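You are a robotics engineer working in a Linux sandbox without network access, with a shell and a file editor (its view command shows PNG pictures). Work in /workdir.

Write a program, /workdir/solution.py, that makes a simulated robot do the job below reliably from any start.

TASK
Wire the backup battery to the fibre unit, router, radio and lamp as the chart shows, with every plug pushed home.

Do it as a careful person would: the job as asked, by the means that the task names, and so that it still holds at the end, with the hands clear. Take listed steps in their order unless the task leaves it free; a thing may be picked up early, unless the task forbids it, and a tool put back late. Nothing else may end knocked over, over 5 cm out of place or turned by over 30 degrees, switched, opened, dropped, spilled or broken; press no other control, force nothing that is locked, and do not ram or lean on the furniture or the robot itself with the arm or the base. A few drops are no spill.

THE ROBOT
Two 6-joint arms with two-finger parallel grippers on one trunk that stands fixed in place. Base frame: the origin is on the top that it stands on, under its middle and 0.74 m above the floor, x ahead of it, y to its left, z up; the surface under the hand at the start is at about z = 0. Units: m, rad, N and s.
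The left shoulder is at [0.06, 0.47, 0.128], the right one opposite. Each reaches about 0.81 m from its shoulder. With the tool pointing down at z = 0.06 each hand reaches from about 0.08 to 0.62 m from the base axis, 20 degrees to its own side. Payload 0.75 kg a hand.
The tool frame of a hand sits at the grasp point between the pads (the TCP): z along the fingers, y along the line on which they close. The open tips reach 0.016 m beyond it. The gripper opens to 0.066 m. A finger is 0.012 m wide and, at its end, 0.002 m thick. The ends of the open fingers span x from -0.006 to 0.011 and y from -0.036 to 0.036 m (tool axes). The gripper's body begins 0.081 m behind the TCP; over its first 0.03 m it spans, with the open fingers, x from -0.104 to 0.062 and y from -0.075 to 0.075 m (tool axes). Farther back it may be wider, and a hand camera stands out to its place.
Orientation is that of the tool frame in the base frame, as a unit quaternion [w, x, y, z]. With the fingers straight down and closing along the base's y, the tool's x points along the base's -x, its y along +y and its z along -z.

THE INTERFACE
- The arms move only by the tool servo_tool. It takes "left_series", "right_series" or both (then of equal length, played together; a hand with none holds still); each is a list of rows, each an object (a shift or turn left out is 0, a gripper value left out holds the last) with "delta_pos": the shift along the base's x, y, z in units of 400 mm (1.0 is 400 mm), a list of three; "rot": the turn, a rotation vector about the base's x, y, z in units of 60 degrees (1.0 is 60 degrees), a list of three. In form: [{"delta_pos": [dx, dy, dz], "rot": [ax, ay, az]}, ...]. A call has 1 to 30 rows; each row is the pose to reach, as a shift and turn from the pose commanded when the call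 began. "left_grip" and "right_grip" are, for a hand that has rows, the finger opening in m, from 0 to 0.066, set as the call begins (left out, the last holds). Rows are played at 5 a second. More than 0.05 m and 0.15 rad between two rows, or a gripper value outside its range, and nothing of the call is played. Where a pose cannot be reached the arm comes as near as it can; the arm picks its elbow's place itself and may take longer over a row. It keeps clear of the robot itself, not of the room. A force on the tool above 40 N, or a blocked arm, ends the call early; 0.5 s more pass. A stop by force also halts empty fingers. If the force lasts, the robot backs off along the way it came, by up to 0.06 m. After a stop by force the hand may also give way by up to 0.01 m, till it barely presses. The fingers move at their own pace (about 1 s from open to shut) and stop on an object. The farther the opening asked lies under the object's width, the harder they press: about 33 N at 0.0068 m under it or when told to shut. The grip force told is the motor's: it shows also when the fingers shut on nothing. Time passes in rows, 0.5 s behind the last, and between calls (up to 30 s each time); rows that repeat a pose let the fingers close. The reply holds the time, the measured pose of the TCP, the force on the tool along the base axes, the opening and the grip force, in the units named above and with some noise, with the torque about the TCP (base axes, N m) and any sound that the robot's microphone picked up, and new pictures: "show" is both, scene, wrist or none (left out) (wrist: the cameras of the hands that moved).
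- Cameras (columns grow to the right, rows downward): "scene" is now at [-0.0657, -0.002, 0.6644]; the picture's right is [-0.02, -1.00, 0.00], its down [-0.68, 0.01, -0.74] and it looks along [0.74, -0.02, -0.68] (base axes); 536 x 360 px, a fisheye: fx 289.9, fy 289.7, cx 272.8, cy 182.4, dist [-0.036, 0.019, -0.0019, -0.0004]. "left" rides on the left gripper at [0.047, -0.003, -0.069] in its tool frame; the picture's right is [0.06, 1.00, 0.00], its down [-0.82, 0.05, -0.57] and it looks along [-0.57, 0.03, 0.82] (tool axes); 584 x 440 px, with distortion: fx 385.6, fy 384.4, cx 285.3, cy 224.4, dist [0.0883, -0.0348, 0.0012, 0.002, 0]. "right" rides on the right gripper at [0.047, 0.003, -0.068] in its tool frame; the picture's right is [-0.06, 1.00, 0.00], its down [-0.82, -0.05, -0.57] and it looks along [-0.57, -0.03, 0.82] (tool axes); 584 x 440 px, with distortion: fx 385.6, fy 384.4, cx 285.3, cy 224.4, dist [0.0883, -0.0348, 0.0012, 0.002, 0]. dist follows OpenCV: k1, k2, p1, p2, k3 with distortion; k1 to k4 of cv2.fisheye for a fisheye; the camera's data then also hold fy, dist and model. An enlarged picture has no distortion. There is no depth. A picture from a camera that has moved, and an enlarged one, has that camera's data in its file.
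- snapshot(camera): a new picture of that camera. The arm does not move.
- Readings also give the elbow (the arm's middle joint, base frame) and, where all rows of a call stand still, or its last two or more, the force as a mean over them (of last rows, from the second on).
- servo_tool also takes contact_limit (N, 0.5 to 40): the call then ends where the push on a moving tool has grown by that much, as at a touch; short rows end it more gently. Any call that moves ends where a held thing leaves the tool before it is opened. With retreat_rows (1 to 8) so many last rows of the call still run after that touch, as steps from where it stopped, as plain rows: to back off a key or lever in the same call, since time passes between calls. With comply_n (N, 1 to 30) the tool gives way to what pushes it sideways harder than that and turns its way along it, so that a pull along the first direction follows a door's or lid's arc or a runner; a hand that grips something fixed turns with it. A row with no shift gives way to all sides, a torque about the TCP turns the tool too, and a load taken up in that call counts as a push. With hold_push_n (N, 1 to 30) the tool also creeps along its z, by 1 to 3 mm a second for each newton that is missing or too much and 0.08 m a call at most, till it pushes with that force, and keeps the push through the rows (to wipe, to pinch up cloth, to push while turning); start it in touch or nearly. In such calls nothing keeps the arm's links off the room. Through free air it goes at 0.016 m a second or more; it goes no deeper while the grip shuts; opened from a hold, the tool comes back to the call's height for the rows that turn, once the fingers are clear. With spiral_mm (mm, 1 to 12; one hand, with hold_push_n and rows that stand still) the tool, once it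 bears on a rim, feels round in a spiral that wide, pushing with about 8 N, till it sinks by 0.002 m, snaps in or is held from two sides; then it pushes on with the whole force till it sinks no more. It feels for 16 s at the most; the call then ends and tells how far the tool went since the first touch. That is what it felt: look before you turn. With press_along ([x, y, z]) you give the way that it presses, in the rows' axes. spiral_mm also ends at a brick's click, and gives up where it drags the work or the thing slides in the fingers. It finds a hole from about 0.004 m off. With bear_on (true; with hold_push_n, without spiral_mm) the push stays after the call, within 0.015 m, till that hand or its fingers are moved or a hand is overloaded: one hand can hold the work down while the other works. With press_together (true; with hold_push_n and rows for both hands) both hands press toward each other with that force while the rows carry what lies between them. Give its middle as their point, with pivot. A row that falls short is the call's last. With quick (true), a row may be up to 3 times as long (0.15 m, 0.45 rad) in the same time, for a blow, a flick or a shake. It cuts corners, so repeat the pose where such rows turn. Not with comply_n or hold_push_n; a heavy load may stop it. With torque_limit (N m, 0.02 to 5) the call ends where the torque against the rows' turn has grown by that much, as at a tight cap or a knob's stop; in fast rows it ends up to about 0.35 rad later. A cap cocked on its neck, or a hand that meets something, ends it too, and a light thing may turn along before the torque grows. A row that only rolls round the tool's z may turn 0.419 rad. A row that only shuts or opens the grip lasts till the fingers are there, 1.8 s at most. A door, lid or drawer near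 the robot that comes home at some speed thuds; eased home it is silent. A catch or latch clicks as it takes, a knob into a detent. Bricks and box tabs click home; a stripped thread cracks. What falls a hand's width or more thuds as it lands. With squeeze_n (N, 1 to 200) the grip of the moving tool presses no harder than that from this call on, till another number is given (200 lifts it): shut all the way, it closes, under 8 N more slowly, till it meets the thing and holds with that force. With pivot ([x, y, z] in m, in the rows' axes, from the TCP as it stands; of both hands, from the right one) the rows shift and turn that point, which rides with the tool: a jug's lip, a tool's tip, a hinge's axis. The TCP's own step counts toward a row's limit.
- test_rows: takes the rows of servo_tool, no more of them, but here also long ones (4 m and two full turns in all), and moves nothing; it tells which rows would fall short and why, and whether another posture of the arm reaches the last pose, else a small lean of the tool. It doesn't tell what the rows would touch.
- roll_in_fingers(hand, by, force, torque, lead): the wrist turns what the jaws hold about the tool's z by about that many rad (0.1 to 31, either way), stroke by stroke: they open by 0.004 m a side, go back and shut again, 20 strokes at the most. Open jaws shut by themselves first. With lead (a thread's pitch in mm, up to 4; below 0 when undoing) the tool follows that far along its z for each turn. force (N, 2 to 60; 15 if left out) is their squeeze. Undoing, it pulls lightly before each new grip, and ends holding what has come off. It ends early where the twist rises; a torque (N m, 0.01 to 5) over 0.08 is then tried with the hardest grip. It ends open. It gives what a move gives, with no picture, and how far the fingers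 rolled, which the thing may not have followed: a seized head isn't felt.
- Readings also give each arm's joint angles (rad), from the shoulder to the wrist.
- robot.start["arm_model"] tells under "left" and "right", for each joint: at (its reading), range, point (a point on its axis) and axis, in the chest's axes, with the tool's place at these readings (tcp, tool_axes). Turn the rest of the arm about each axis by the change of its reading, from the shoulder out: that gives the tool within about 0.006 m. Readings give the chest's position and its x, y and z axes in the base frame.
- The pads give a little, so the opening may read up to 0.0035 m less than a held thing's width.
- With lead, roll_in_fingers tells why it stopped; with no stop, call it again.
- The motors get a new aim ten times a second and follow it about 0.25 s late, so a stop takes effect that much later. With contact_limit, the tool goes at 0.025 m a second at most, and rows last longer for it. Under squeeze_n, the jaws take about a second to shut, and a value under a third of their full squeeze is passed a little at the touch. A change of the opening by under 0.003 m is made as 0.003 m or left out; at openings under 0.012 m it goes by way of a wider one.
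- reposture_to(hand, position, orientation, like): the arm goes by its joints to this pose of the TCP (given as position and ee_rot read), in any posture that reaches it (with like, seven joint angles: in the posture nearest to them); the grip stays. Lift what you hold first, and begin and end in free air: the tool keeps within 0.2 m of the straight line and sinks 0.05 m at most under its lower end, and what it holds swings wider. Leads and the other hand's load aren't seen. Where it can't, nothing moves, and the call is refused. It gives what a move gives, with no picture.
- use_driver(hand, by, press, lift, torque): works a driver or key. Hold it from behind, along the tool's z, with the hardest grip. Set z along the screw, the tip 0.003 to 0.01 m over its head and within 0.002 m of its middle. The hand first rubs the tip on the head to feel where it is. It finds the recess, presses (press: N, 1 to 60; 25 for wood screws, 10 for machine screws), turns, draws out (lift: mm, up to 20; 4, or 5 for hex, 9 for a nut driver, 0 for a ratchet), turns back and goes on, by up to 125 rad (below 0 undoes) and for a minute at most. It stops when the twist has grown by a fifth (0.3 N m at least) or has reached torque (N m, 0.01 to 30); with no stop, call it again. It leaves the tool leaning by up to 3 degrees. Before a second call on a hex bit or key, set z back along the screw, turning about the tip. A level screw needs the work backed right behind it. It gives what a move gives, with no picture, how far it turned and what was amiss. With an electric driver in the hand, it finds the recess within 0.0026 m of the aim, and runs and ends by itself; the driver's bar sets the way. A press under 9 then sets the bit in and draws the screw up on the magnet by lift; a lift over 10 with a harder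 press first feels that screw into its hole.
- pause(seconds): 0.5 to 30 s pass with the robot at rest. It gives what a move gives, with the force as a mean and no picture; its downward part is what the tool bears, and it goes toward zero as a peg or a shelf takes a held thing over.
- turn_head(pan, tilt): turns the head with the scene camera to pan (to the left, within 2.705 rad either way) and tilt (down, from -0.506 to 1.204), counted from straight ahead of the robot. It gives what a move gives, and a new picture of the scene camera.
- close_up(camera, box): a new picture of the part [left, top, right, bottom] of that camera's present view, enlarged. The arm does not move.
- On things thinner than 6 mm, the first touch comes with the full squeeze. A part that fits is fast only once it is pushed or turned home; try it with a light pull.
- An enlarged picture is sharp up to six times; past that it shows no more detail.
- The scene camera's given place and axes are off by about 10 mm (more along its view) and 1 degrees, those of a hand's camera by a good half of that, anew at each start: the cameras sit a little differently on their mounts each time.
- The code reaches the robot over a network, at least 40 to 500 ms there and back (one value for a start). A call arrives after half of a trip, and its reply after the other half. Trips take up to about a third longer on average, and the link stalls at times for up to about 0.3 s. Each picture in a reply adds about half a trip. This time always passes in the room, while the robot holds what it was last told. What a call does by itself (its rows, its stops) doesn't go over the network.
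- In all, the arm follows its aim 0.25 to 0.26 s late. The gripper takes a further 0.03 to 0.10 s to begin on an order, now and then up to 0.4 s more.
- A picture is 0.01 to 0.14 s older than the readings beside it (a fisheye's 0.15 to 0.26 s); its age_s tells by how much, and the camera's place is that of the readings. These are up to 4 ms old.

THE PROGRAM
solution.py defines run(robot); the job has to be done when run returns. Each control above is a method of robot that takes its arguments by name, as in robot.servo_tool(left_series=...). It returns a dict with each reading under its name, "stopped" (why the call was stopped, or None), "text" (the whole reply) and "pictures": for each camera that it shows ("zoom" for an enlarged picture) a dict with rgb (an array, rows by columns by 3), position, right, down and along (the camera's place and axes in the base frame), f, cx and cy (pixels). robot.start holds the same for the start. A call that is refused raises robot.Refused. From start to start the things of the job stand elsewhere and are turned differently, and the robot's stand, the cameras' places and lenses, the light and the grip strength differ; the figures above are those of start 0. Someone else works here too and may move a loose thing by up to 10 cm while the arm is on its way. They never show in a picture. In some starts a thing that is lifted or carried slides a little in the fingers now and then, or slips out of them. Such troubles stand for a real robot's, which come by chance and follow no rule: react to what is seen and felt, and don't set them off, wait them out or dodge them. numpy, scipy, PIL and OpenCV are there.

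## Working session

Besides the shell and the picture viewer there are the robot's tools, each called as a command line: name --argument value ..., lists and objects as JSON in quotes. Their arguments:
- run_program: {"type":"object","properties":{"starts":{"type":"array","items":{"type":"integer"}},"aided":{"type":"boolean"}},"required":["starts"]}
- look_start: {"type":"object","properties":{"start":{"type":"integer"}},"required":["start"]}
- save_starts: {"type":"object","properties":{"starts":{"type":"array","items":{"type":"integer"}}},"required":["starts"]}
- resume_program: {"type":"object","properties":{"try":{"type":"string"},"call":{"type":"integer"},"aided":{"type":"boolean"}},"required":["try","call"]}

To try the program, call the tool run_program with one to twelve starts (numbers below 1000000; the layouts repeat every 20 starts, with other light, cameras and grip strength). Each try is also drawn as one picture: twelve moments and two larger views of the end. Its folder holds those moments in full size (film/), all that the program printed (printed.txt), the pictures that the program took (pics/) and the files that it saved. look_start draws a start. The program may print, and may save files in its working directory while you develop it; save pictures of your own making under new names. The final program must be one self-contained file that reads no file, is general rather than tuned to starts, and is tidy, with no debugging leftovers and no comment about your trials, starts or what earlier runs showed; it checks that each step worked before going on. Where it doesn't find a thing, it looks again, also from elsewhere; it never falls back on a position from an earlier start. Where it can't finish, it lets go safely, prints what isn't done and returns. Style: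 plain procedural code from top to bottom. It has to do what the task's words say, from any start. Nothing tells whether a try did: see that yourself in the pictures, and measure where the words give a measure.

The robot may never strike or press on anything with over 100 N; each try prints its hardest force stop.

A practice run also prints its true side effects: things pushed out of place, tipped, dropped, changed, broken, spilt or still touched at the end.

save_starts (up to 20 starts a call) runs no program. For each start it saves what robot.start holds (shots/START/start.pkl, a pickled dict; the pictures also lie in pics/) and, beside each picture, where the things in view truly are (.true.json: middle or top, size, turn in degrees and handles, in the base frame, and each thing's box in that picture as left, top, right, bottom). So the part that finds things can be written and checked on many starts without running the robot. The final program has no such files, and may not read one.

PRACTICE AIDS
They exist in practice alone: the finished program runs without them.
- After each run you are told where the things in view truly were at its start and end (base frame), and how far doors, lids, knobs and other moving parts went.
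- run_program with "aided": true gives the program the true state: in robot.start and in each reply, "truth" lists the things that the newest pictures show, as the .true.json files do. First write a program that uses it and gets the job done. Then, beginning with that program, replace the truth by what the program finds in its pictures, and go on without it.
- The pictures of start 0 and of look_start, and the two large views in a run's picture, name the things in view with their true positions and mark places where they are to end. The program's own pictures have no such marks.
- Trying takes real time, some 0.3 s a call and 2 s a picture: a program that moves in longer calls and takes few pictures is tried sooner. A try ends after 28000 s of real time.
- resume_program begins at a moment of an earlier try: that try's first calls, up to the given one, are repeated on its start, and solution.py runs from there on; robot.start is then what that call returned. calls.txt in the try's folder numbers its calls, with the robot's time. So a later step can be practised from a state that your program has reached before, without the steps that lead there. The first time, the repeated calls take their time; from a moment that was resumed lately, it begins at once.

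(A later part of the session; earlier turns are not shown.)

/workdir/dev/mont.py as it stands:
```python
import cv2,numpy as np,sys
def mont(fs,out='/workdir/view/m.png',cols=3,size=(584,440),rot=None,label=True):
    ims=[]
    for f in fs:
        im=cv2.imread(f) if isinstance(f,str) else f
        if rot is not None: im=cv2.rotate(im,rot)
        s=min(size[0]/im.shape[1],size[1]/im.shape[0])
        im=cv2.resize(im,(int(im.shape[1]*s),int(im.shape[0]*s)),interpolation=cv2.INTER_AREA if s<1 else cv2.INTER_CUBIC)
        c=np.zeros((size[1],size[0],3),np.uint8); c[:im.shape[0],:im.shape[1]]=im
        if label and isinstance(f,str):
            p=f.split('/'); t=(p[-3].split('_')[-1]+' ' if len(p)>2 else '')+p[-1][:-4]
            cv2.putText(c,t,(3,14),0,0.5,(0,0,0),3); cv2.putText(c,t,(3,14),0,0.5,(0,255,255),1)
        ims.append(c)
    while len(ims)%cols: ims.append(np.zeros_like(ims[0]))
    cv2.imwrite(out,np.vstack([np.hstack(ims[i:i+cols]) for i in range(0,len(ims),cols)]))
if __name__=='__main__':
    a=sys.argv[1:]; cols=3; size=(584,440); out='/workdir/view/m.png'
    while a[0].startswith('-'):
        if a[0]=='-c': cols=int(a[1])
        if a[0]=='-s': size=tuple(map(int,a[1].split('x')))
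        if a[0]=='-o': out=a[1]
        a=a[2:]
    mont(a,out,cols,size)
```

```bash
cd /workdir && cat src/p8_push.py src/p9_main.py
```

```text
# ---------------------------------------------------------------- pushing a plug into its socket

# How far a socket may be from where it is thought to be: seen whole, and seen half hidden by the plug.
CLEAR_SPREAD = [0.003] * 3 + [0.03] * 3
HIDDEN_SPREAD = [0.00001, 0.002, 0.002] + [0.0002] * 3
HOME_GAP = 0.0007
# The sideways force (N) that each push adds for every metre that the fingers are off the socket's axis, and its limit.
STEERING, MOST_ASIDE = 1200.0, 5.0


def sight(job, hand, plug, socket, reach, spread):
    """Look at the socket past a plug, given in the tool's frame; gives the socket as seen, and how the plug stands to it."""
    view = close_up(job, hand, placed(box([0.0], *[(-0.011 - reach, 0.011 + reach)] * 2), socket.place, socket.axes))
    if view is None:
        raise Setback('the socket of the %s is out of view' % socket.name)
    pose = placed(plug.place, *view.tool), view.tool[1] @ plug.axes
    covers = ([placed(corners, *view.tool) for corners in fingers(opening(job, hand))]
              + [placed(corners, *pose) for corners in (plug_body(plug.kind), plug_tip(plug.kind))])
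    parts, inwards, ray = socket_parts(socket.kind), socket.axes[:, 0], unit(socket.place - view.place)
    if spread is CLEAR_SPREAD:
        fit = fit_socket(view, socket, reach, covers)
    else:
        _, place = slide_shape(view, parts, socket.place, socket.axes, reach, 40, covers=covers)
        place = place - ray * ((place - socket.place) @ inwards) / (ray @ inwards)
        fit = fit_shape(view, parts, place, socket.axes, spread, 10, covers)
    seen = SimpleNamespace(**{**vars(socket), **vars(fit)})
    seen.ray = ray @ seen.axes
    seen.miss = (placed([BODY / 2 + KINDS[plug.kind].length, 0, 0], *pose) - seen.place) @ seen.axes
    seen.slant = pose[1][:, 0] @ seen.axes
    # Once the tip is in the hole, the upper rim of the body tells how far it has yet to go.
    half = KINDS[plug.kind].body[1] / 2
    rim = (placed([BODY / 2, 0, half], *pose) - seen.place) @ seen.axes
    seen.gap = (rim[2] - half) * seen.ray[0] / seen.ray[2] - rim[0]
    trace(' sight', seen.share, 'miss', seen.miss * 1000, 'gap', seen.gap * 1000, np.degrees(turn_vector(seen.axes.T @ pose[1])), 'at', seen.place * 1000, np.degrees(turn_vector(seen.axes @ INWARDS)), 'F', job.reading[hand + '_contact_force'])
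    if seen.share < 0.35:
        raise Setback('the socket of the %s is not in sight' % socket.name)
    return seen


def pose_before(job, hand, held, socket, gap):
    """The tool pose that puts the held plug's tip at a gap from the socket, leant about the tip if the arm needs it."""
    place, axes = tool_for(*plug_before(socket, gap), held)
    tip = placed(held.tip, place, axes)
    for _ in range(2):
        axes = lean_to_reach(job, hand, tip - axes @ held.tip, axes)
    return tip - axes @ held.tip, axes


def tip_from(job, hand, held, socket):
    """Where the readings put the held plug's tip, in the socket's axes."""
    return (placed(held.tip, *tool_pose(job, hand)) - socket.place) @ socket.axes


def press(job, hand, held, socket, push, aside=(0.0, 0.0)):
    """Aim the joints so that the tip, on the socket's axis, bears in and aside with these forces; gives whether it may."""
    place, axes = tool_for(*plug_before(socket, -tip_from(job, hand, held, socket)[0] - 0.0001 * min(push, 10)), held)
    joints = inverse(hand, place, axes)
    jacobian, force = forward(hand, joints)[2], socket.axes @ np.r_[push, aside]
    job.way[hand] = joint_ways(jacobian, socket.axes[:, 0])
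    torques = jacobian.T @ np.r_[force, np.cross(axes @ held.tip, force)]
    aim = joints + SAG + job.trim[hand] + FRICTION * job.way[hand] + torques / STIFFNESS
    try:
        play(job, hand, list(np.linspace(job.aim[hand], aim, 5)[1:]) + [aim])
    except Setback:
        if 'left the tool' in job.reading['stopped']:
            raise
        trace('press stopped', push, job.reading['stopped'][:70])
        return False
    return True


def check_hold(job, hand, held, socket):
    """Look at the held plug again, and make sure that it can be pushed home as it is held."""
    held, length = held_now(job, hand, held), KINDS[held.kind].length
    place, axes = tool_for(*plug_before(socket, -length), held)
    deep_enough = held.place[2] < (0.018 if held.kind == 'round' else 0.0195)
    if not deep_enough or held.tip[0] > -length - 0.006 or not feasible(job, hand, place, axes, -0.01):
        raise Setback('the %s plug sits badly in the fingers' % held.colour)
    return held


def approach(job, hand, held, socket, deeper):
    """Bring the tip up to the hole in short steps, looking after each; gives the plug as held and the socket as seen."""
    behind, _, above = (job.mount[hand].place - held.tip) @ held.axes
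    clear = np.clip(-0.014 * behind / above, 0.018, 0.045)
    travel(job, hand, *pose_before(job, hand, held, socket, clear + 0.012), heights=CARRY_HEIGHTS, pace=0.02)
    held, seen = held_now(job, hand, held), socket
    for gap, reach in ((clear + 0.006, 0.012), (clear, 0.005)):
        nudge(job, hand, *pose_before(job, hand, held, seen, gap), pace=0.002, gain=0.8)
        seen = sight(job, hand, held, seen, reach, CLEAR_SPREAD)
    socket.place, socket.axes = seen.place, seen.axes
    held = check_hold(job, hand, held, seen)
    seen.place = seen.place + seen.axes @ seen.ray * deeper / seen.ray[0]
    for gap, gain in ((0.7 * clear, 0.6), (0.011, 0.5), (0.007, 0.35), (0.003, 0.3)):
        nudge(job, hand, *pose_before(job, hand, held, seen, gap), pace=0.001 if gap < 0.012 else 0.002, gain=gain)
        seen = sight(job, hand, held, seen, 0.004, HIDDEN_SPREAD)
    move(job, hand, pose_before(job, hand, held, seen, -0.0015), pace=0.001)
    return held, seen


def settle_on_tip(seen):
    """A tip that is in the hole shows how far along the line of sight the socket truly is."""
    shift = seen.ray * seen.miss[2] / seen.ray[2]
    seen.place, seen.miss = seen.place + seen.axes @ shift, seen.miss - shift


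def drive_in(job, hand, held, seen):
    """Push harder and harder, steering the plug straight; gives the socket as seen at the end."""
    now, length = held, KINDS[held.kind].length
    aside, was_home, allowed = np.zeros(2), False, True
    for push in range(5, 27, 3):
        now = held_now(job, hand, now)
        seen = sight(job, hand, now, seen, 0.003, HIDDEN_SPREAD)
        seen.inside = min(seen.miss[0], length - seen.gap) > 0.28 * length
        seen.home = was_home and seen.gap < HOME_GAP
        slid = (held.place - now.place) @ held.axes[:, 0]
        trace('drive', push - 3, aside, seen.inside, 'slid', slid * 1000)
        trace_state(job, held=held, seen=seen)
        if seen.home or slid > 0.002 or not allowed or push > 23:
            break
        if seen.inside:
            settle_on_tip(seen)
        elif push > 14 or np.linalg.norm(seen.miss[1:]) > (0.003 if push == 5 else 0.0016):
            break
        was_home = seen.inside and seen.gap < HOME_GAP
        grip_off = seen.miss[1:] - (BODY / 2 + length - PUSH_GRIP) * seen.slant[1:]
        aside = np.clip(aside - STEERING * grip_off * (not was_home), -MOST_ASIDE, MOST_ASIDE)
        allowed = press(job, hand, held, seen, push, aside)
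    return seen


def insert(job, grip, held, socket):
    """Put the held plug into its socket, push it as far as the grip allows, and let go."""
    hand, deeper = grip.hand, SOCKETS[socket.name][2]
    held.axes = held.axes @ turn(X * np.radians(grip.lean))
    socket.axes, socket.hand = job.tilt[hand] @ job.board.axes @ INWARDS, hand
    for _ in range(5):
        held, seen = approach(job, hand, held, socket, deeper)
        job.holding, socket.filled = 'plugged', True
        seen = drive_in(job, hand, held, seen)
        press(job, hand, held, seen, 0.0)
        if seen.inside:
            socket.pushes = 2 if seen.home else 0
            return let_go(job, hand)
        # The tip stood on the plate, which shows how far off the plate truly is.
        deeper += np.clip(seen.miss[0] - 0.0005, -0.0007, 0.0007)
        job.holding, socket.filled = 'loose', False
        move(job, hand, pose_before(job, hand, held, seen, 0.015), pace=0.003)
    raise Setback('the %s plug does not find the hole of the %s' % (held.colour, socket.name))


def inspect(job, socket):
    """Look at a socket with the empty hand; gives it as seen, with the plug that sits in it, or None if none does."""
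    hand, kind, colour = socket.hand, socket.kind, socket.colour
    grip = stances(job, socket, COLLAR_GRIP, LEANS, [hand])[0]
    place, axes = push_pose(job, socket, grip, -KINDS[kind].length, COLLAR_GRIP)
    travel(job, hand, place - axes[:, 2] * 0.025, axes, grip=0.036, heights=CARRY_HEIGHTS)
    home, axes = plug_before(socket, 0.002 - KINDS[kind].length)
    view = close_up(job, hand, placed(box(*[(-0.026, 0.026)] * 2, [0.0]), home, axes))
    covers = [placed(corners, *view.tool) for corners in fingers(opening(job, hand))]
    plug = SimpleNamespace(share=0.0)
    for cocked in (0 * Y, -0.15 * Y, 0.15 * Z, -0.15 * Z, 0.15 * Y):
        _, place = slide_shape(view, [(plug_body(kind), MIX[colour])], home, axes @ turn(cocked), 0.011, 40,
                               np.linspace(-0.008, 0.008, 5), covers)
        fit = fit_plug(view, colour, kind, place, axes @ turn(cocked), [0.004] * 3 + [0.03, 0.07, 0.07], covers)
        plug = max(plug, fit, key=lambda candidate: candidate.share)
        if plug.share > 0.85:
            break
    plug.axes = rolled_like(plug.axes, axes)
    tip = (placed([BODY / 2 + KINDS[kind].length, 0, 0], plug.place, plug.axes) - socket.place) @ axes
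    trace('inspect', socket.name, vars(grip), plug.share, tip * 1000, np.degrees(turn_vector(axes.T @ plug.axes)))
    if plug.share < 0.5 or np.abs(tip[1:]).max() > 0.01 or not has_colour(view, plug):
        return None
    seen = sight(job, hand, in_tool(view, plug), socket, 0.007, HIDDEN_SPREAD)
    if abs(seen.miss[1]) > 0.002 or abs(seen.miss[2]) > 0.004:
        return None
    settle_on_tip(seen)
    seen.plug, seen.grip = plug, grip
    return seen


def push_from_behind(job, seen):
    """Shut the fingers on the collar of a plug that is not yet home, and push on the back of its body."""
    hand, inwards = seen.hand, seen.axes[:, 0]
    collar = placed(COLLAR_GRIP * X, seen.plug.place, seen.plug.axes)
    straight = SimpleNamespace(**{**vars(seen.plug), 'place': collar - inwards * COLLAR_GRIP, 'axes': seen.axes})
    place, axes = grip_pose(straight, SimpleNamespace(**{**vars(seen.grip), 'roll': seen.grip.lean}), COLLAR_GRIP)
    place = place + axes[:, 2] * 0.001
    set_grip(job, hand, 0.03)
    move(job, hand, (place - inwards * 0.01 - axes[:, 2] * 0.015, axes), (place - inwards * 0.01, axes), pace=0.004)
    for short in (0.006, 0.003, 0.0, 0.0, 0.0, 0.0):
        nudge(job, hand, place - inwards * short, axes, pace=0.001, gain=0.5)
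        if np.linalg.norm(tool_pose(job, hand)[0] - place) < 0.002:
            break
    held = in_tool(SimpleNamespace(tool=tool_pose(job, hand)), straight)
    job.holding = 'plugged'
    set_grip(job, hand, 0.0)
    trace('behind', opening(job, hand), (tool_pose(job, hand)[0] - place) @ seen.axes * 1000)
    trace_state(job, held=held, seen=seen)
    if not 0.004 < opening(job, hand) < 0.0085:
        raise Setback('the fingers missed the collar of the %s plug' % held.colour)
    aside = np.zeros(2)
    for push in (6, 10, 14, 17, 20, 23, 26):
        trace(' behind', push, tip_from(job, hand, held, seen) * 1000, aside, job.reading[hand + '_contact_force'])
        aside = np.clip(aside - STEERING * tip_from(job, hand, held, seen)[1:] * [0.7, 0.3], -MOST_ASIDE, MOST_ASIDE)
        if not press(job, hand, held, seen, push, aside):
            break
    trace(' behind end', tip_from(job, hand, held, seen) * 1000, job.reading[hand + '_contact_force'])
    press(job, hand, held, seen, 0.0)
    let_go(job, hand, 0.026)


# ---------------------------------------------------------------- reading the chart

# The chart's colours, as parts of its paper's white. Each row has a port, a lead's stripe and a device's label.
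STRIPES = {'yellow': (0.97, 0.83, 0.2), 'blue': (0.22, 0.38, 0.8), 'white': (1.02, 1.02, 1.05), 'orange': (1.0, 0.52, 0.2)}
LABELS = {'fibre unit': (1.02, 1.02, 1.05), 'router': (0.18, 0.18, 0.2), 'radio': (0.85, 0.24, 0.22), 'lamp': (0.22, 0.55, 0.38)}
PORT_COLUMN = (0.47, 0.5, 0.55)


def best_order(rows):
    """For each cell, the best sum that gives each row one name of its own, and the number of that order."""
    sums = np.array([sum(rows[name][row] for row, name in enumerate(order)) for order in permutations(rows)])
    return sums.max(0), sums.argmax(0)


def match_chart(job, view):
    """Lay four rows over the chart, at all places and slants; gives the best match and its rows."""
    best = (0.0, None)
    for slant in np.linspace(-0.12, 0.12, 7):
        across, height = np.meshgrid(np.arange(-0.2, 0.22, 0.004), np.arange(0.44, 0.08, -0.001))
        height = height + slant * across
        points = np.stack([-0.19 - 0.36 * (height - 0.26), across, height], -1)
        rgb = sample(view.smooth, project(view, placed(points, job.board.place, job.board.axes)))
        rgb = rgb / np.percentile(rgb[110:250, 35:70], 70, axis=(0, 1))

        def rows(colour, size, aside, pitch):
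            likeness = cv2.blur(np.exp(-((rgb - colour) ** 2).sum(-1) / 0.08), size)
            return [np.roll(likeness, (-row * pitch, -aside), (0, 1))[30:170, 25:80] for row in range(4)]

        for pitch in range(39, 49):
            leads, lead_order = best_order({name: rows(colour, (20, 3), 0, pitch) for name, colour in STRIPES.items()})
            devices, device_order = best_order({name: rows(colour, (6, 24), 25, pitch) for name, colour in LABELS.items()})
            total = (leads + devices + sum(rows(PORT_COLUMN, (5, 40), -24, pitch))) / 12
            cell = np.unravel_index(total.argmax(), total.shape)
            if total[cell] > best[0]:
                best = (total[cell], list(zip(PORTS, list(permutations(STRIPES))[lead_order[cell]],
                                              list(permutations(LABELS))[device_order[cell]])))
    return best


def read_chart(job):
    """Gives the chart's rows: port, colour of the lead and device."""
    middle = placed([-0.19, 0.01, 0.26], job.board.place, job.board.axes)
    for hand, across in (('left', 0.30), ('right', 0.30), ('left', 0.24), ('right', 0.24)):
        travel(job, hand, *aim_camera(job, hand, np.array([0.49, across * SIDE[hand], 0.25]), middle, 40 * SIDE[hand]),
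               grip=0.066, heights=(0.2,))
        score, rows = match_chart(job, snapshot(job, hand))
        trace('chart', score, rows)
        if score > 0.55:
            return rows
    raise Setback('the chart cannot be read')


# ---------------------------------------------------------------- the job

# How far to the side each device's plug is laid at first, and how high it is lifted to draw its lead along.
DRAWS = {'fibre unit': (0.5, 0.12), 'router': (0.42, 0.21), 'lamp': (0.5, 0.15), 'radio': (0.42, 0.23)}


def recover(job):
    """After a setback, lay down or leave what the hand holds, and draw the hand back."""
    hand = job.busy
    for _ in range(3) if hand else ():
        try:
            place, axes = tool_pose(job, hand)
            if job.holding == 'loose' and opening(job, hand) > 0.002:
                clear = place + X * max(0.0, job.board.place[0] + 0.1 - place[0])
                move(job, hand, (clear, axes), (np.r_[clear[:2], min(place[2], 0.022)], axes), pace=0.008)
            elif job.holding == 'plugged':
                move(job, hand, (place, axes))
            return let_go(job, hand, max(0.032, opening(job, hand)))
        except (Setback, job.robot.Refused):
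            job.holding = None
            if tool_pose(job, hand)[0][2] > 0.06:
                with suppress(job.robot.Refused):
                    renew_command(job, hand)


def attempt(job, step, *arguments, tries):
    """Try a step till it says that it is done; gives whether it is."""
    job.glimpsed = None
    for _ in range(tries):
        try:
            if step(job, *arguments):
                return True
        except (Setback, job.robot.Refused) as setback:
            print('Setback:', setback)
            trace('SETBACK', setback)
            job.setbacks += 1
            recover(job)
            if isinstance(setback, Lost):
                break
    return False


def draw_aside(job, device):
    """Draw a lead by its device end to that side of the table, which brings its other end clear of the far side's leads."""
    side, port = np.sign(device.across), job.sockets[device.mate]
    across, height = DRAWS[device.name]
    far = placed([0.2, 0.6 * side, height], job.board.place, job.board.axes)
    if SIDE[port.stances[0].hand] != side:
        far = placed([0.2, 0.54 * side, 0.085], job.board.place, job.board.axes)
    plug = find_plug(job, device, 0.31)
    device.lies = plug.place[1]
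    spots = free_spots(job, plug, placed([0.09, across * side, 0], job.board.place, job.board.axes))
    device.lies = shift_plug(job, plug, spots, wrap(180 + 10 * side - bearing_of(plug.axes)), far)
    port.lies = job.board.place[1] + 0.1 * side
    return True


def lay_ready(job, plug, socket):
    """Lay a plug down before its socket, so that the hand that is to push it in can take it."""
    side = SIDE[socket.stances[0].hand]
    shoulder, spots = SHOULDER * [1, side, 0], free_spots(job, plug, socket.place + 0.11 * X)
    # The lead may draw the plug off its spot, and turn it back; so each time it is turned farther.
    good = [cell for cell in spots if all(pushing_grip(job, lying(plug.kind, cell + 0.03 * unit(cell - shoulder), turned), socket, 0.012)
                                          for turned in (180, 180 + 22 * side))]
    nearer = sorted(spots[::3], key=lambda cell: np.linalg.norm(cell - shoulder))
    turn_by = wrap(180 + 35 * side - bearing_of(plug.axes)) + 25 * side * (socket.lays % 3)
    socket.lays += 1
    socket.lies = shift_plug(job, plug, good + nearer, turn_by)
    socket.tried = False


def connect(job, socket):
    """Take the next step towards a plug that is home in this socket; gives whether it is seen to be."""
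    trace('== connect', socket.name, job.reading['time_s'])
    trace_state(job)
    if socket.filled:
        seen = inspect(job, socket)
        # A plug that two hard pushes have moved no farther stands at its stop.
        if seen and seen.gap < HOME_GAP * (1 + min(socket.pushes, 2) / 2):
            return True
        job.changes += 1
        if seen:
            push_from_behind(job, seen)
            socket.pushes += 1
            return False
        socket.filled, socket.pushes = False, 0
    job.changes += 1
    plug = find_plug(job, socket, 1.2)
    # Where the last try went wrong from the place where the plug lay, it is first laid elsewhere.
    level = lying(plug.kind, plug.place, bearing_of(plug.axes))
    grip = None if socket.tried or on_edge(plug) else pushing_grip(job, level, socket, 0.008)
    socket.lies = plug.place[1]
    if grip:
        socket.tried = True
        held = held_now(job, grip.hand, pick_up(job, plug, grip, [PUSH_GRIP], firmly=True))
        socket.lies = socket.place[1]
        insert(job, grip, held, socket)
    else:
        lay_ready(job, plug, socket)
    return False


def survey(job):
    """Learn the cameras, find the sockets and give each its lead from the chart."""
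    calibrate_cameras(job)
    find_board(job)
    find_sockets(job)
    for port, colour, device in read_chart(job):
        for socket, mate in ((job.sockets[port], device), (job.sockets[device], port)):
            socket.colour, socket.mate, socket.tried, socket.pushes, socket.lays = colour, mate, False, 0, 0
            socket.lies = job.board.place[1] + (0.3 * np.sign(socket.across) if mate == port else 0.0)
            socket.stances = stances(job, socket, PUSH_GRIP, LEANS if socket.kind == 'round' else [0])
            trace(socket.name, colour, [(grip.hand, grip.pitch, grip.lean) for grip in socket.stances])
    return True


def run(robot):
    job = new_job(robot)
    for hand in HANDS:
        take_command(job, hand, *park_pose(hand))
    undone = list(SOCKETS)
    if attempt(job, survey, tries=2):
        trace_state(job)
        for name in DRAWS:
            attempt(job, draw_aside, job.sockets[name], tries=3)
        order = [job.sockets[name] for name in ('USB B', 'USB A', '9 V', '12 V', 'router', 'fibre unit', 'radio', 'lamp')]
        # Handling one lead can loosen another, so the last round is one in which nothing had to be touched.
        for _ in range(4):
            job.changes = 0
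            undone = [socket.name for socket in order if not attempt(job, connect, socket, tries=10)]
            if not job.changes:
                break
    for hand in HANDS:
        attempt(job, park, hand, tries=1)
    print('Not done: the plugs of ' + ', '.join(undone) if undone else 'All eight plugs are home.')
```

run_program --starts '[20,21,22,23,24,25,26,27,28,29]'

```text
start 20: the program ran to its end; ended at 334 s after 154 calls; force stops 0; side effects: none; picture: runs/036_start20/film.png
truly, at the start (base frame, m): yellow lead middle [0.447, -0.094, 0.003]; yellow round plug middle [0.478, 0.149, 0.006], turned 7.0 degrees; yellow round plug middle [0.386, -0.333, 0.006], turned 170.0 degrees; blue lead middle [0.4, -0.004, 0.004]; blue round plug middle [0.407, 0.242, 0.006], turned 3.0 degrees; blue round plug middle [0.424, -0.248, 0.006], turned -162.0 degrees; white lead middle [0.516, -0.017, 0.003]; white flat plug middle [0.485, -0.26, 0.005], turned 173.0 degrees; white small flat plug middle [0.548, 0.226, 0.005], turned -7.0 degrees; orange lead middle [0.457, 0.096, 0.003]; orange flat plug middle [0.377, -0.128, 0.005], turned 148.0 degrees; orange round plug middle [0.499, 0.335, 0.006], turned -14.0 degrees
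truly, at the end (base frame, m): yellow lead middle [0.501, -0.376, 0.003]; yellow round plug middle [0.437, -0.155, 0.006], turned 18.0 degrees; blue lead middle [0.486, -0.398, 0.005]; blue round plug middle [0.43, -0.191, 0.006], turned 9.0 degrees; blue round plug middle [0.408, -0.44, 0.006], turned -141.0 degrees; white lead middle [0.488, 0.371, 0.008]; white flat plug middle [0.513, 0.148, 0.009], turned -34.0 degrees; white small flat plug middle [0.419, 0.408, 0.009], turned 75.0 degrees; orange lead middle [0.52, 0.329, 0.003]; orange flat plug middle [0.444, 0.123, 0.005], turned 150.0 degrees; orange round plug middle [0.413, 0.481, 0.006], turned 92.0 degrees

start 21: the program ran to its end; ended at 381 s after 165 calls; force stops 0; side effects: none; picture: runs/036_start21/film.png
truly, at the start (base frame, m): yellow lead middle [0.362, 0.115, 0.003]; yellow round plug middle [0.373, 0.361, 0.006], turned -2.0 degrees; yellow round plug middle [0.352, -0.13, 0.006], turned 178.0 degrees; blue lead middle [0.425, 0.135, 0.003]; blue round plug middle [0.458, 0.378, 0.006], turned -8.0 degrees; blue round plug middle [0.391, -0.109, 0.006], turned 172.0 degrees; white lead middle [0.482, 0.179, 0.003]; white flat plug middle [0.423, -0.055, 0.005], turned 164.0 degrees; white small flat plug middle [0.516, 0.419, 0.005], turned -9.0 degrees; orange lead middle [0.442, -0.065, 0.004]; orange flat plug middle [0.477, -0.303, 0.005], turned -179.0 degrees; orange round plug middle [0.367, 0.168, 0.006], turned 20.0 degrees
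truly, at the end (base frame, m): yellow lead middle [0.484, -0.338, 0.003]; yellow round plug middle [0.386, -0.132, 0.006], turned 36.0 degrees; yellow round plug middle [0.411, -0.476, 0.006], turned 69.0 degrees; blue lead middle [0.502, -0.033, 0.004]; blue round plug middle [0.5, 0.212, 0.008], turned 17.0 degrees; blue round plug middle [0.461, -0.275, 0.007], turned 154.0 degrees; white lead middle [0.545, 0.358, 0.004]; white flat plug middle [0.454, 0.193, 0.005], turned 138.0 degrees; white small flat plug middle [0.416, 0.449, 0.005], turned 104.0 degrees; orange lead middle [0.539, 0.385, 0.003]; orange flat plug middle [0.498, 0.165, 0.005], turned 158.0 degrees; orange round plug middle [0.414, 0.532, 0.006], turned 95.0 degrees

start 22: the program ran to its end; ended at 370 s after 160 calls; force stops 0; side effects: none; picture: runs/036_start22/film.png
truly, at the start (base frame, m): yellow lead middle [0.389, -0.006, 0.003]; yellow round plug middle [0.445, 0.233, 0.006], turned -14.0 degrees; yellow round plug middle [0.351, -0.249, 0.006], turned 171.0 degrees; blue lead middle [0.4, 0.02, 0.004]; blue round plug middle [0.385, -0.208, 0.006], turned 152.0 degrees; white lead middle [0.56, -0.055, 0.003]; white flat plug middle [0.547, -0.3, 0.005], turned 177.0 degrees; white small flat plug middle [0.573, 0.189, 0.005], turned -3.0 degrees; orange lead middle [0.471, -0.139, 0.003]; orange flat plug middle [0.497, -0.379, 0.005], turned 180.0 degrees; orange round plug middle [0.478, 0.097, 0.006], turned -14.0 degrees
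truly, at the end (base frame, m): yellow lead middle [0.482, -0.148, 0.003]; yellow round plug middle [0.472, 0.096, 0.008], turned 19.0 degrees; yellow round plug middle [0.45, -0.392, 0.006], turned 156.0 degrees; blue lead middle [0.507, -0.341, 0.005]; blue round plug middle [0.423, -0.165, 0.006], turned 55.0 degrees; blue round plug middle [0.444, -0.345, 0.008], turned 26.0 degrees; white lead middle [0.549, 0.193, 0.003]; white flat plug middle [0.541, -0.036, 0.005], turned 170.0 degrees; white small flat plug middle [0.414, 0.349, 0.005], turned 89.0 degrees; orange lead middle [0.525, 0.268, 0.003]; orange flat plug middle [0.472, 0.049, 0.005], turned 161.0 degrees; orange round plug middle [0.413, 0.424, 0.006], turned 91.0 degrees

start 23: the program ran to its end; ended at 330 s after 161 calls; force stops 0; side effects: none; picture: runs/036_start23/film.png
truly, at the start (base frame, m): yellow lead middle [0.427, -0.039, 0.003]; yellow round plug middle [0.381, 0.201, 0.006], turned 11.0 degrees; yellow round plug middle [0.477, -0.28, 0.007], turned -169.0 degrees; blue lead middle [0.526, 0.119, 0.003]; blue round plug middle [0.542, 0.364, 0.006], turned -5.0 degrees; blue round plug middle [0.504, -0.125, 0.006], turned 172.0 degrees; white lead middle [0.49, -0.087, 0.002]; white flat plug middle [0.428, -0.321, 0.005], turned 163.0 degrees; white small flat plug middle [0.576, 0.135, 0.005], turned -22.0 degrees; orange lead middle [0.448, 0.103, 0.003]; orange flat plug middle [0.468, -0.141, 0.005], turned -175.0 degrees; orange round plug middle [0.427, 0.348, 0.006], turned 5.0 degrees
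truly, at the end (base frame, m): yellow lead middle [0.505, 0.003, 0.004]; yellow round plug middle [0.485, 0.242, 0.008], turned 34.0 degrees; yellow round plug middle [0.473, -0.241, 0.006], turned 164.0 degrees; blue lead middle [0.505, 0.022, 0.004]; blue round plug middle [0.487, 0.263, 0.008], turned 25.0 degrees; blue round plug middle [0.465, -0.221, 0.006], turned 164.0 degrees; white lead middle [0.451, 0.401, 0.004]; white flat plug middle [0.494, 0.198, 0.005], turned 171.0 degrees; white small flat plug middle [0.391, 0.509, 0.009], turned 117.0 degrees; orange lead middle [0.528, 0.397, 0.002]; orange flat plug middle [0.425, 0.235, 0.005], turned 131.0 degrees; orange round plug middle [0.412, 0.538, 0.006], turned 87.0 degrees

start 24: the program ran to its end; ended at 354 s after 166 calls; force stops 0; side effects: none; picture: runs/036_start24/film.png
truly, at the start (base frame, m): yellow lead middle [0.344, 0.04, 0.004]; yellow round plug middle [0.351, 0.283, 0.006], turned -8.0 degrees; yellow round plug middle [0.315, -0.199, 0.006], turned 165.0 degrees; blue lead middle [0.494, 0.003, 0.003]; blue round plug middle [0.578, 0.229, 0.006], turned -31.0 degrees; blue round plug middle [0.458, -0.24, 0.006], turned 174.0 degrees; white lead middle [0.538, 0.033, 0.003]; white flat plug middle [0.523, -0.201, 0.005], turned 165.0 degrees; white small flat plug middle [0.531, 0.268, 0.005], turned -13.0 degrees; orange lead middle [0.336, 0.113, 0.003]; orange flat plug middle [0.378, -0.128, 0.006], turned -160.0 degrees; orange round plug middle [0.324, 0.356, 0.006], turned -4.0 degrees
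truly, at the end (base frame, m): yellow lead middle [0.407, -0.216, 0.003]; yellow round plug middle [0.424, 0.03, 0.006], turned -3.0 degrees; yellow round plug middle [0.393, -0.462, 0.006], turned 161.0 degrees; blue lead middle [0.541, -0.361, 0.003]; blue round plug middle [0.553, -0.161, 0.006], turned 27.0 degrees; blue round plug middle [0.364, -0.421, 0.007], turned 86.0 degrees; white lead middle [0.467, 0.332, 0.006]; white flat plug middle [0.486, 0.104, 0.009], turned -138.0 degrees; white small flat plug middle [0.378, 0.412, 0.01], turned 141.0 degrees; orange lead middle [0.49, 0.339, 0.003]; orange flat plug middle [0.443, 0.121, 0.005], turned 157.0 degrees; orange round plug middle [0.368, 0.487, 0.006], turned 96.0 degrees

start 25: the program ran to its end; ended at 338 s after 159 calls; force stops 0; side effects: none; picture: runs/036_start25/film.png
truly, at the start (base frame, m): yellow lead middle [0.406, -0.082, 0.003]; yellow round plug middle [0.427, 0.163, 0.006], turned -6.0 degrees; yellow round plug middle [0.379, -0.325, 0.006], turned 175.0 degrees; blue lead middle [0.394, -0.098, 0.003]; blue round plug middle [0.441, -0.325, 0.006], turned 173.0 degrees; white lead middle [0.485, 0.011, 0.003]; white flat plug middle [0.498, -0.234, 0.005], turned -177.0 degrees; white small flat plug middle [0.471, 0.254, 0.005], turned 3.0 degrees; orange lead middle [0.36, 0.006, 0.003]; orange flat plug middle [0.332, -0.239, 0.005], turned 176.0 degrees; orange round plug middle [0.361, 0.252, 0.006], turned 10.0 degrees
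truly, at the end (base frame, m): yellow lead middle [0.506, -0.426, 0.003]; yellow round plug middle [0.455, -0.197, 0.006], turned 18.0 degrees; yellow round plug middle [0.416, -0.583, 0.006], turned 79.0 degrees; blue lead middle [0.439, -0.155, 0.003]; blue round plug middle [0.458, 0.091, 0.006], turned -2.0 degrees; blue round plug middle [0.421, -0.401, 0.006], turned 177.0 degrees; white lead middle [0.521, 0.196, 0.003]; white flat plug middle [0.491, -0.034, 0.005], turned 178.0 degrees; white small flat plug middle [0.416, 0.345, 0.005], turned 100.0 degrees; orange lead middle [0.522, 0.27, 0.006]; orange flat plug middle [0.436, 0.077, 0.008], turned 139.0 degrees; orange round plug middle [0.414, 0.426, 0.006], turned 90.0 degrees

start 26: the program ran to its end; ended at 318 s after 156 calls; force stops 0; side effects: none; picture: runs/036_start26/film.png
truly, at the start (base frame, m): yellow lead middle [0.392, -0.022, 0.003]; yellow round plug middle [0.417, 0.222, 0.007], turned -1.0 degrees; yellow round plug middle [0.364, -0.267, 0.006], turned 174.0 degrees; blue lead middle [0.468, -0.048, 0.003]; blue round plug middle [0.494, 0.196, 0.006], turned -6.0 degrees; blue round plug middle [0.442, -0.293, 0.006], turned 174.0 degrees; white lead middle [0.55, 0.086, 0.003]; white flat plug middle [0.565, -0.159, 0.005], turned -176.0 degrees; white small flat plug middle [0.536, 0.33, 0.005], turned 4.0 degrees; orange lead middle [0.414, 0.138, 0.003]; orange flat plug middle [0.444, -0.105, 0.005], turned -173.0 degrees; orange round plug middle [0.384, 0.382, 0.006], turned 7.0 degrees
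truly, at the end (base frame, m): yellow lead middle [0.512, -0.311, 0.003]; yellow round plug middle [0.443, -0.091, 0.007], turned 34.0 degrees; yellow round plug middle [0.416, -0.472, 0.006], turned 81.0 degrees; blue lead middle [0.506, -0.255, 0.004]; blue round plug middle [0.473, -0.03, 0.006], turned 6.0 degrees; blue round plug middle [0.414, -0.392, 0.006], turned 81.0 degrees; white lead middle [0.501, 0.431, 0.008]; white flat plug middle [0.551, 0.215, 0.009], turned -76.0 degrees; white small flat plug middle [0.418, 0.454, 0.009], turned -18.0 degrees; orange lead middle [0.513, 0.39, 0.003]; orange flat plug middle [0.444, 0.175, 0.005], turned 159.0 degrees

start 27: the program ran to its end; ended at 333 s after 153 calls; force stops 0; side effects: none; picture: runs/036_start27/film.png
truly, at the start (base frame, m): yellow lead middle [0.418, -0.036, 0.003]; yellow round plug middle [0.376, 0.206, 0.006], turned 13.0 degrees; yellow round plug middle [0.455, -0.279, 0.006], turned -171.0 degrees; blue lead middle [0.478, 0.002, 0.003]; blue round plug middle [0.387, 0.231, 0.006], turned 31.0 degrees; blue round plug middle [0.54, -0.235, 0.006], turned -166.0 degrees; white lead middle [0.562, 0.078, 0.003]; white flat plug middle [0.559, -0.167, 0.005], turned 179.0 degrees; white small flat plug middle [0.566, 0.322, 0.005], turned -1.0 degrees; orange lead middle [0.452, 0.184, 0.003]; orange flat plug middle [0.496, -0.058, 0.006], turned -169.0 degrees; orange round plug middle [0.405, 0.425, 0.006], turned 11.0 degrees
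truly, at the end (base frame, m): yellow lead middle [0.516, -0.335, 0.003]; yellow round plug middle [0.44, -0.125, 0.006], turned 32.0 degrees; yellow round plug middle [0.412, -0.473, 0.006], turned 86.0 degrees; blue lead middle [0.484, 0.024, 0.008]; blue round plug middle [0.487, 0.27, 0.006], turned 9.0 degrees; blue round plug middle [0.465, -0.222, 0.006], turned 165.0 degrees; white lead middle [0.501, 0.432, 0.007]; white flat plug middle [0.548, 0.217, 0.009], turned -47.0 degrees; white small flat plug middle [0.413, 0.452, 0.009], turned -32.0 degrees; orange lead middle [0.526, 0.391, 0.004]; orange flat plug middle [0.487, 0.17, 0.005], turned 179.0 degrees; orange round plug middle [0.413, 0.535, 0.006], turned 96.0 degrees

start 28: the program ran to its end; ended at 308 s after 155 calls; force stops 0; side effects: none; picture: runs/036_start28/film.png
truly, at the start (base frame, m): yellow lead middle [0.359, -0.054, 0.003]; yellow round plug middle [0.369, 0.192, 0.006], turned -2.0 degrees; yellow round plug middle [0.35, -0.3, 0.006], turned 178.0 degrees; blue lead middle [0.409, -0.092, 0.003]; blue round plug middle [0.426, 0.153, 0.006], turned -4.0 degrees; blue round plug middle [0.392, -0.337, 0.006], turned 176.0 degrees; white lead middle [0.488, -0.021, 0.003]; white flat plug middle [0.534, -0.261, 0.005], turned -168.0 degrees; white small flat plug middle [0.435, 0.216, 0.005], turned 8.0 degrees; orange lead middle [0.497, 0.161, 0.003]; orange flat plug middle [0.422, -0.06, 0.005], turned 155.0 degrees; orange round plug middle [0.489, 0.401, 0.006], turned 9.0 degrees
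truly, at the end (base frame, m): yellow lead middle [0.509, -0.336, 0.003]; yellow round plug middle [0.405, -0.142, 0.007], turned 50.0 degrees; yellow round plug middle [0.417, -0.475, 0.006], turned 77.0 degrees; blue lead middle [0.484, -0.277, 0.004]; blue round plug middle [0.394, -0.069, 0.006], turned 25.0 degrees; blue round plug middle [0.414, -0.412, 0.006], turned 72.0 degrees; white lead middle [0.521, 0.432, 0.006]; white flat plug middle [0.527, 0.218, 0.009], turned -91.0 degrees; white small flat plug middle [0.42, 0.454, 0.009], turned -61.0 degrees; orange lead middle [0.516, 0.427, 0.005]; orange flat plug middle [0.381, 0.393, 0.009], turned -135.0 degrees; orange round plug middle [0.418, 0.554, 0.007], turned -120.0 degrees

start 29: the program ran to its end; ended at 370 s after 157 calls; force stops 0; side effects: none; picture: runs/036_start29/film.png
truly, at the start (base frame, m): yellow lead middle [0.358, -0.08, 0.003]; yellow round plug middle [0.368, 0.166, 0.006], turned -2.0 degrees; yellow round plug middle [0.348, -0.325, 0.006], turned 178.0 degrees; blue lead middle [0.393, 0.135, 0.003]; blue round plug middle [0.433, 0.377, 0.006], turned -9.0 degrees; blue round plug middle [0.35, -0.107, 0.006], turned 168.0 degrees; white lead middle [0.463, 0.078, 0.003]; white flat plug middle [0.574, -0.139, 0.005], turned -151.0 degrees; white small flat plug middle [0.393, 0.305, 0.006], turned 13.0 degrees; orange lead middle [0.464, -0.026, 0.003]; orange flat plug middle [0.493, -0.27, 0.005], turned -174.0 degrees; orange round plug middle [0.43, 0.217, 0.006], turned 12.0 degrees
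truly, at the end (base frame, m): yellow lead middle [0.489, -0.318, 0.003]; yellow round plug middle [0.402, -0.104, 0.006], turned 34.0 degrees; yellow round plug middle [0.412, -0.474, 0.006], turned 76.0 degrees; blue lead middle [0.506, -0.01, 0.006]; blue round plug middle [0.499, 0.236, 0.008], turned 14.0 degrees; blue round plug middle [0.466, -0.25, 0.007], turned 151.0 degrees; white lead middle [0.427, 0.36, 0.003]; white flat plug middle [0.55, 0.208, 0.005], turned -135.0 degrees; white small flat plug middle [0.41, 0.509, 0.009], turned 63.0 degrees; orange lead middle [0.541, 0.385, 0.004]; orange flat plug middle [0.516, 0.163, 0.006], turned 171.0 degrees; orange round plug middle [0.41, 0.531, 0.006], turned 93.0 degrees
```

```bash
cd /workdir; for s in 20 21 22 23; do echo "== $s"; grep -E "shift|pick|SETBACK|trail|final|tip over" runs/036_start$s/trace.txt | cut -c1-220; done; cat dev/pc.py
```

```text
== 20
45 98 shift [0.3966 -0.3382 0.011] -100.1 to [0.4131 -0.5238 0.006] 170 {'hand': 'right', 'facing': 0, 'pitch': 0, 'roll': 0}
48 102 pick yellow round {'hand': 'right', 'facing': 0, 'pitch': 0, 'roll': 0} [0.3895 -0.3386 0.007] -99.4 0.000 [0 0] [0 0]
56 120  trail [0.5648 -0.5506 0.066] [0.4171 -0.5245 0.016]
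68 148 shift [0.4674 -0.2509 0.007] -73.6 to [0.4131 -0.4438 0.006] 170 {'hand': 'right', 'facing': 0, 'pitch': 0, 'roll': 0}
71 152 pick blue round {'hand': 'right', 'facing': 0, 'pitch': 0, 'roll': 0} [0.4608 -0.2491 0.006] -73.06 -0.009 [0 36] [0 30]
80 171  trail [0.5648 -0.4706 0.066] [0.4171 -0.4445 0.016]
93 200 shift [0.5044 0.3198 0.011] 81.42 to [0.4131 0.4762 0.006] -170 {'hand': 'left', 'facing': 0, 'pitch': 0, 'roll': 0}
96 204 pick orange round {'hand': 'left', 'facing': 0, 'pitch': 0, 'roll': 0} [0.5003 0.3288 0.007] 82.41 0.000 [0 0] [0 0]
104 222  trail [0.5648 0.5029 0.066] [0.4171 0.4769 0.016]
117 251 shift [0.5544 0.2167 0.011] 81.63 to [0.4131 0.3962 0.005] -170 {'hand': 'left', 'facing': 0, 'pitch': 0, 'roll': 0}
120 256 pick white small {'hand': 'left', 'facing': 0, 'pitch': 0, 'roll': 0} [0.5502 0.2238 0.005] 83.47 -0.005 [4 0] [1 0]
129 276  trail [0.5648 0.4229 0.066] [0.4171 0.3969 0.016]
139 302 final look 0.42
141 306 final look 0.2
143 309 final look 0.000
148 322 final look -0.2
150 325 final look -0.42
== 21
55 130 shift [0.3544 -0.141 0.007] -91.61 to [0.4128 -0.4725 0.006] 170 {'hand': 'right', 'facing': 0, 'pitch': 0, 'roll': 0}
58 135 pick yellow round {'hand': 'right', 'facing': 0, 'pitch': 0, 'roll': -20} [0.3545 -0.1354 0.009] -91.35 -0.005 [0 8] [0 8]
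67 156  trail [0.5645 -0.4992 0.066] [0.4168 -0.4732 0.016]
80 187 shift [0.4085 -0.1321 0.007] -91.12 to [0.4128 -0.3925 0.006] 170 {'hand': 'right', 'facing': 0, 'pitch': 0, 'roll': 0}
83 191 pick blue round {'hand': 'right', 'facing': 0, 'pitch': 0, 'roll': 0} [0.4084 -0.1262 0.008] -90.93 0.000 [0 3] [0 0]
92 212  trail [0.5645 -0.4192 0.066] [0.4168 -0.3932 0.016]
105 243 shift [0.3583 0.1686 0.010] 113.3 to [0.4128 0.5275 0.006] -170 {'hand': 'left', 'facing': 0, 'pitch': 0, 'roll': 0}
108 249 pick orange round {'hand': 'left', 'facing': 0, 'pitch': -10, 'roll': 20} [0.3661 0.1632 0.008] 114 0.000 [0 0] [0 0]
117 270  trail [0.5645 0.5543 0.066] [0.4168 0.5282 0.016]
129 299 shift [0.5123 0.411 0.005] 83.56 to [0.4128 0.4475 0.005] -170 {'hand': 'left', 'facing': 0, 'pitch': 0, 'roll': 0}
132 304 pick white small {'hand': 'left', 'facing': 0, 'pitch': 0, 'roll': 0} [0.516 0.4108 0.007] 83.65 0.000 [1 0] [1 0]
140 322  trail [0.5645 0.4743 0.066] [0.4168 0.4482 0.016]
150 349 final look 0.42
152 352 final look 0.2
154 355 final look 0.000
159 368 final look -0.2
161 372 final look -0.42
== 22
45 103 shift [0.3582 -0.2465 0.009] -102.6 to [0.4127 -0.5743 0.006] 170 {'hand': 'right', 'facing': 0, 'pitch': 0, 'roll': 0}
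48 109 pick yellow round {'hand': 'right', 'facing': 0, 'pitch': 0, 'roll': -10} [0.3506 -0.2588 0.011] -101.7 0.000 [0 1] [0 1]
57 131  trail [0.5644 -0.601 0.066] [0.4166 -0.575 0.016]
69 160 shift [0.4847 -0.3314 0.007] -68.97 to [0.4127 -0.4943 0.006] 170 {'hand': 'right', 'facing': 0, 'pitch': 0, 'roll': 0}
72 164 pick blue round {'hand': 'right', 'facing': 0, 'pitch': 0, 'roll': 0} [0.4811 -0.332 0.008] -68.52 -0.009 [0 47] [0 33]
81 184  trail [0.5644 -0.521 0.066] [0.4166 -0.495 0.016]
96 220 shift [0.4227 -0.018 0.012] 84.34 to [0.4127 0.4257 0.006] -170 {'hand': 'left', 'facing': 0, 'pitch': 10, 'roll': 0}
99 225 pick orange round {'hand': 'left', 'facing': 0, 'pitch': 30, 'roll': 0} [0.4371 -0.017 0.016] 85.33 0.000 [0 0] [0 0]
108 247  trail [0.5624 0.4521 0.068] [0.4147 0.4261 0.018]
121 279 shift [0.5535 0.192 0.003] 88.79 to [0.4127 0.3457 0.005] -170 {'hand': 'left', 'facing': 0, 'pitch': 0, 'roll': 0}
125 286 pick white small {'hand': 'left', 'facing': 0, 'pitch': 10, 'roll': 0} [0.5701 0.1898 0.011] 87.65 0.000 [0 0] [0 0]
133 305  trail [0.5644 0.3724 0.066] [0.4166 0.3464 0.016]
143 333 final look 0.42
145 337 final look 0.2
151 352 final look 0.000
153 356 final look -0.2
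155 359 final look -0.42
== 23
46 95 shift [0.4671 -0.2809 0.003] -81.25 to [0.4112 -0.4727 0.006] 170 {'hand': 'right', 'facing': 0, 'pitch': 0, 'roll': 0}
49 98 pick yellow round {'hand': 'right', 'facing': 0, 'pitch': 0, 'roll': 0} [0.4747 -0.282 0.008] -81.45 0.000 [0 0] [0 0]
57 115  trail [0.5628 -0.4994 0.066] [0.4151 -0.4734 0.016]
74 151 shift [0.4954 -0.1286 0.003] -99.69 to [0.4112 -0.3927 0.006] 170 {'hand': 'right', 'facing': 0, 'pitch': 0, 'roll': 0}
77 155 pick blue round {'hand': 'right', 'facing': 0, 'pitch': 0, 'roll': 0} [0.5025 -0.1292 0.008] -99.64 0.000 [0 0] [0 0]
86 173  trail [0.5628 -0.4194 0.066] [0.4151 -0.3934 0.016]
99 200 shift [0.4121 0.3341 0.003] 99.18 to [0.4112 0.5273 0.006] -170 {'hand': 'left', 'facing': 0, 'pitch': 0, 'roll': 0}
102 204 pick orange round {'hand': 'left', 'facing': 0, 'pitch': 0, 'roll': 0} [0.4199 0.3484 0.006] 100.8 0.000 [0 0] [0 0]
110 221  trail [0.5628 0.5541 0.066] [0.4151 0.528 0.016]
124 252 shift [0.5622 0.1441 0.003] 66.42 to [0.4112 0.4473 0.005] -170 {'hand': 'left', 'facing': 0, 'pitch': 0, 'roll': 0}
127 256 pick white small {'hand': 'left', 'facing': 0, 'pitch': 0, 'roll': -10} [0.5734 0.1438 0.007] 66.08 0.000 [0 0] [0 0]
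136 275  trail [0.5628 0.4741 0.066] [0.4151 0.448 0.016]
146 301 final look 0.42
148 304 final look 0.2
150 306 final look 0.000
155 319 final look -0.2
157 322 final look -0.42
# pc.py [-c n] [-s WxH] RUN:call,call ...   montage by call number
import sys,os,cv2
sys.path.insert(0,'/workdir/dev')
from pv import listing
from mont import mont
a=sys.argv[1:]; cols=4; size=(438,330)
while a[0].startswith('-'):
    if a[0]=='-c': cols=int(a[1])
    if a[0]=='-s': size=tuple(map(int,a[1].split('x')))
    a=a[2:]
ims=[]
for x in a:
    run,cs=x.split(':'); L=listing(run)
    for c in cs.split(','):
        if '-' in c: lo,hi=map(int,c.split('-')); sel=[l for l in L if lo<=l[1]<=hi]
        else: sel=[min(L,key=lambda l:abs(l[1]-int(c)))]
        for t,c,f in sel:
            im=cv2.resize(cv2.imread(f),size,interpolation=cv2.INTER_AREA); s='%s c%d'%(run,c)
            cv2.putText(im,s,(3,14),0,0.5,(0,0,0),3); cv2.putText(im,s,(3,14),0,0.5,(0,255,255),1); ims.append(im)
if os.path.exists('/workdir/view/m.png'): os.remove('/workdir/view/m.png')
mont(ims,cols=cols,size=size)
```

```bash
cd /workdir && A=""; for s in 20 21 22 23 24; do c=$(grep "final look" runs/036_start$s/trace.txt | awk '{print $1}' | tr '\n' ',' | sed 's/,$//'); A="$A 036_start$s:$c"; done; python3 dev/pc.py -c 5 -s 400x300 $A; cp view/m.png view/m1.png; A=""; for s in 25 26 27 28 29; do c=$(grep "final look" runs/036_start$s/trace.txt | awk '{print $1}' | tr '\n' ',' | sed 's/,$//'); A="$A 036_start$s:$c"; done; python3 dev/pc.py -c 5 -s 400x300 $A; cp view/m.png view/m2.png
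```

```text
(no output)
```

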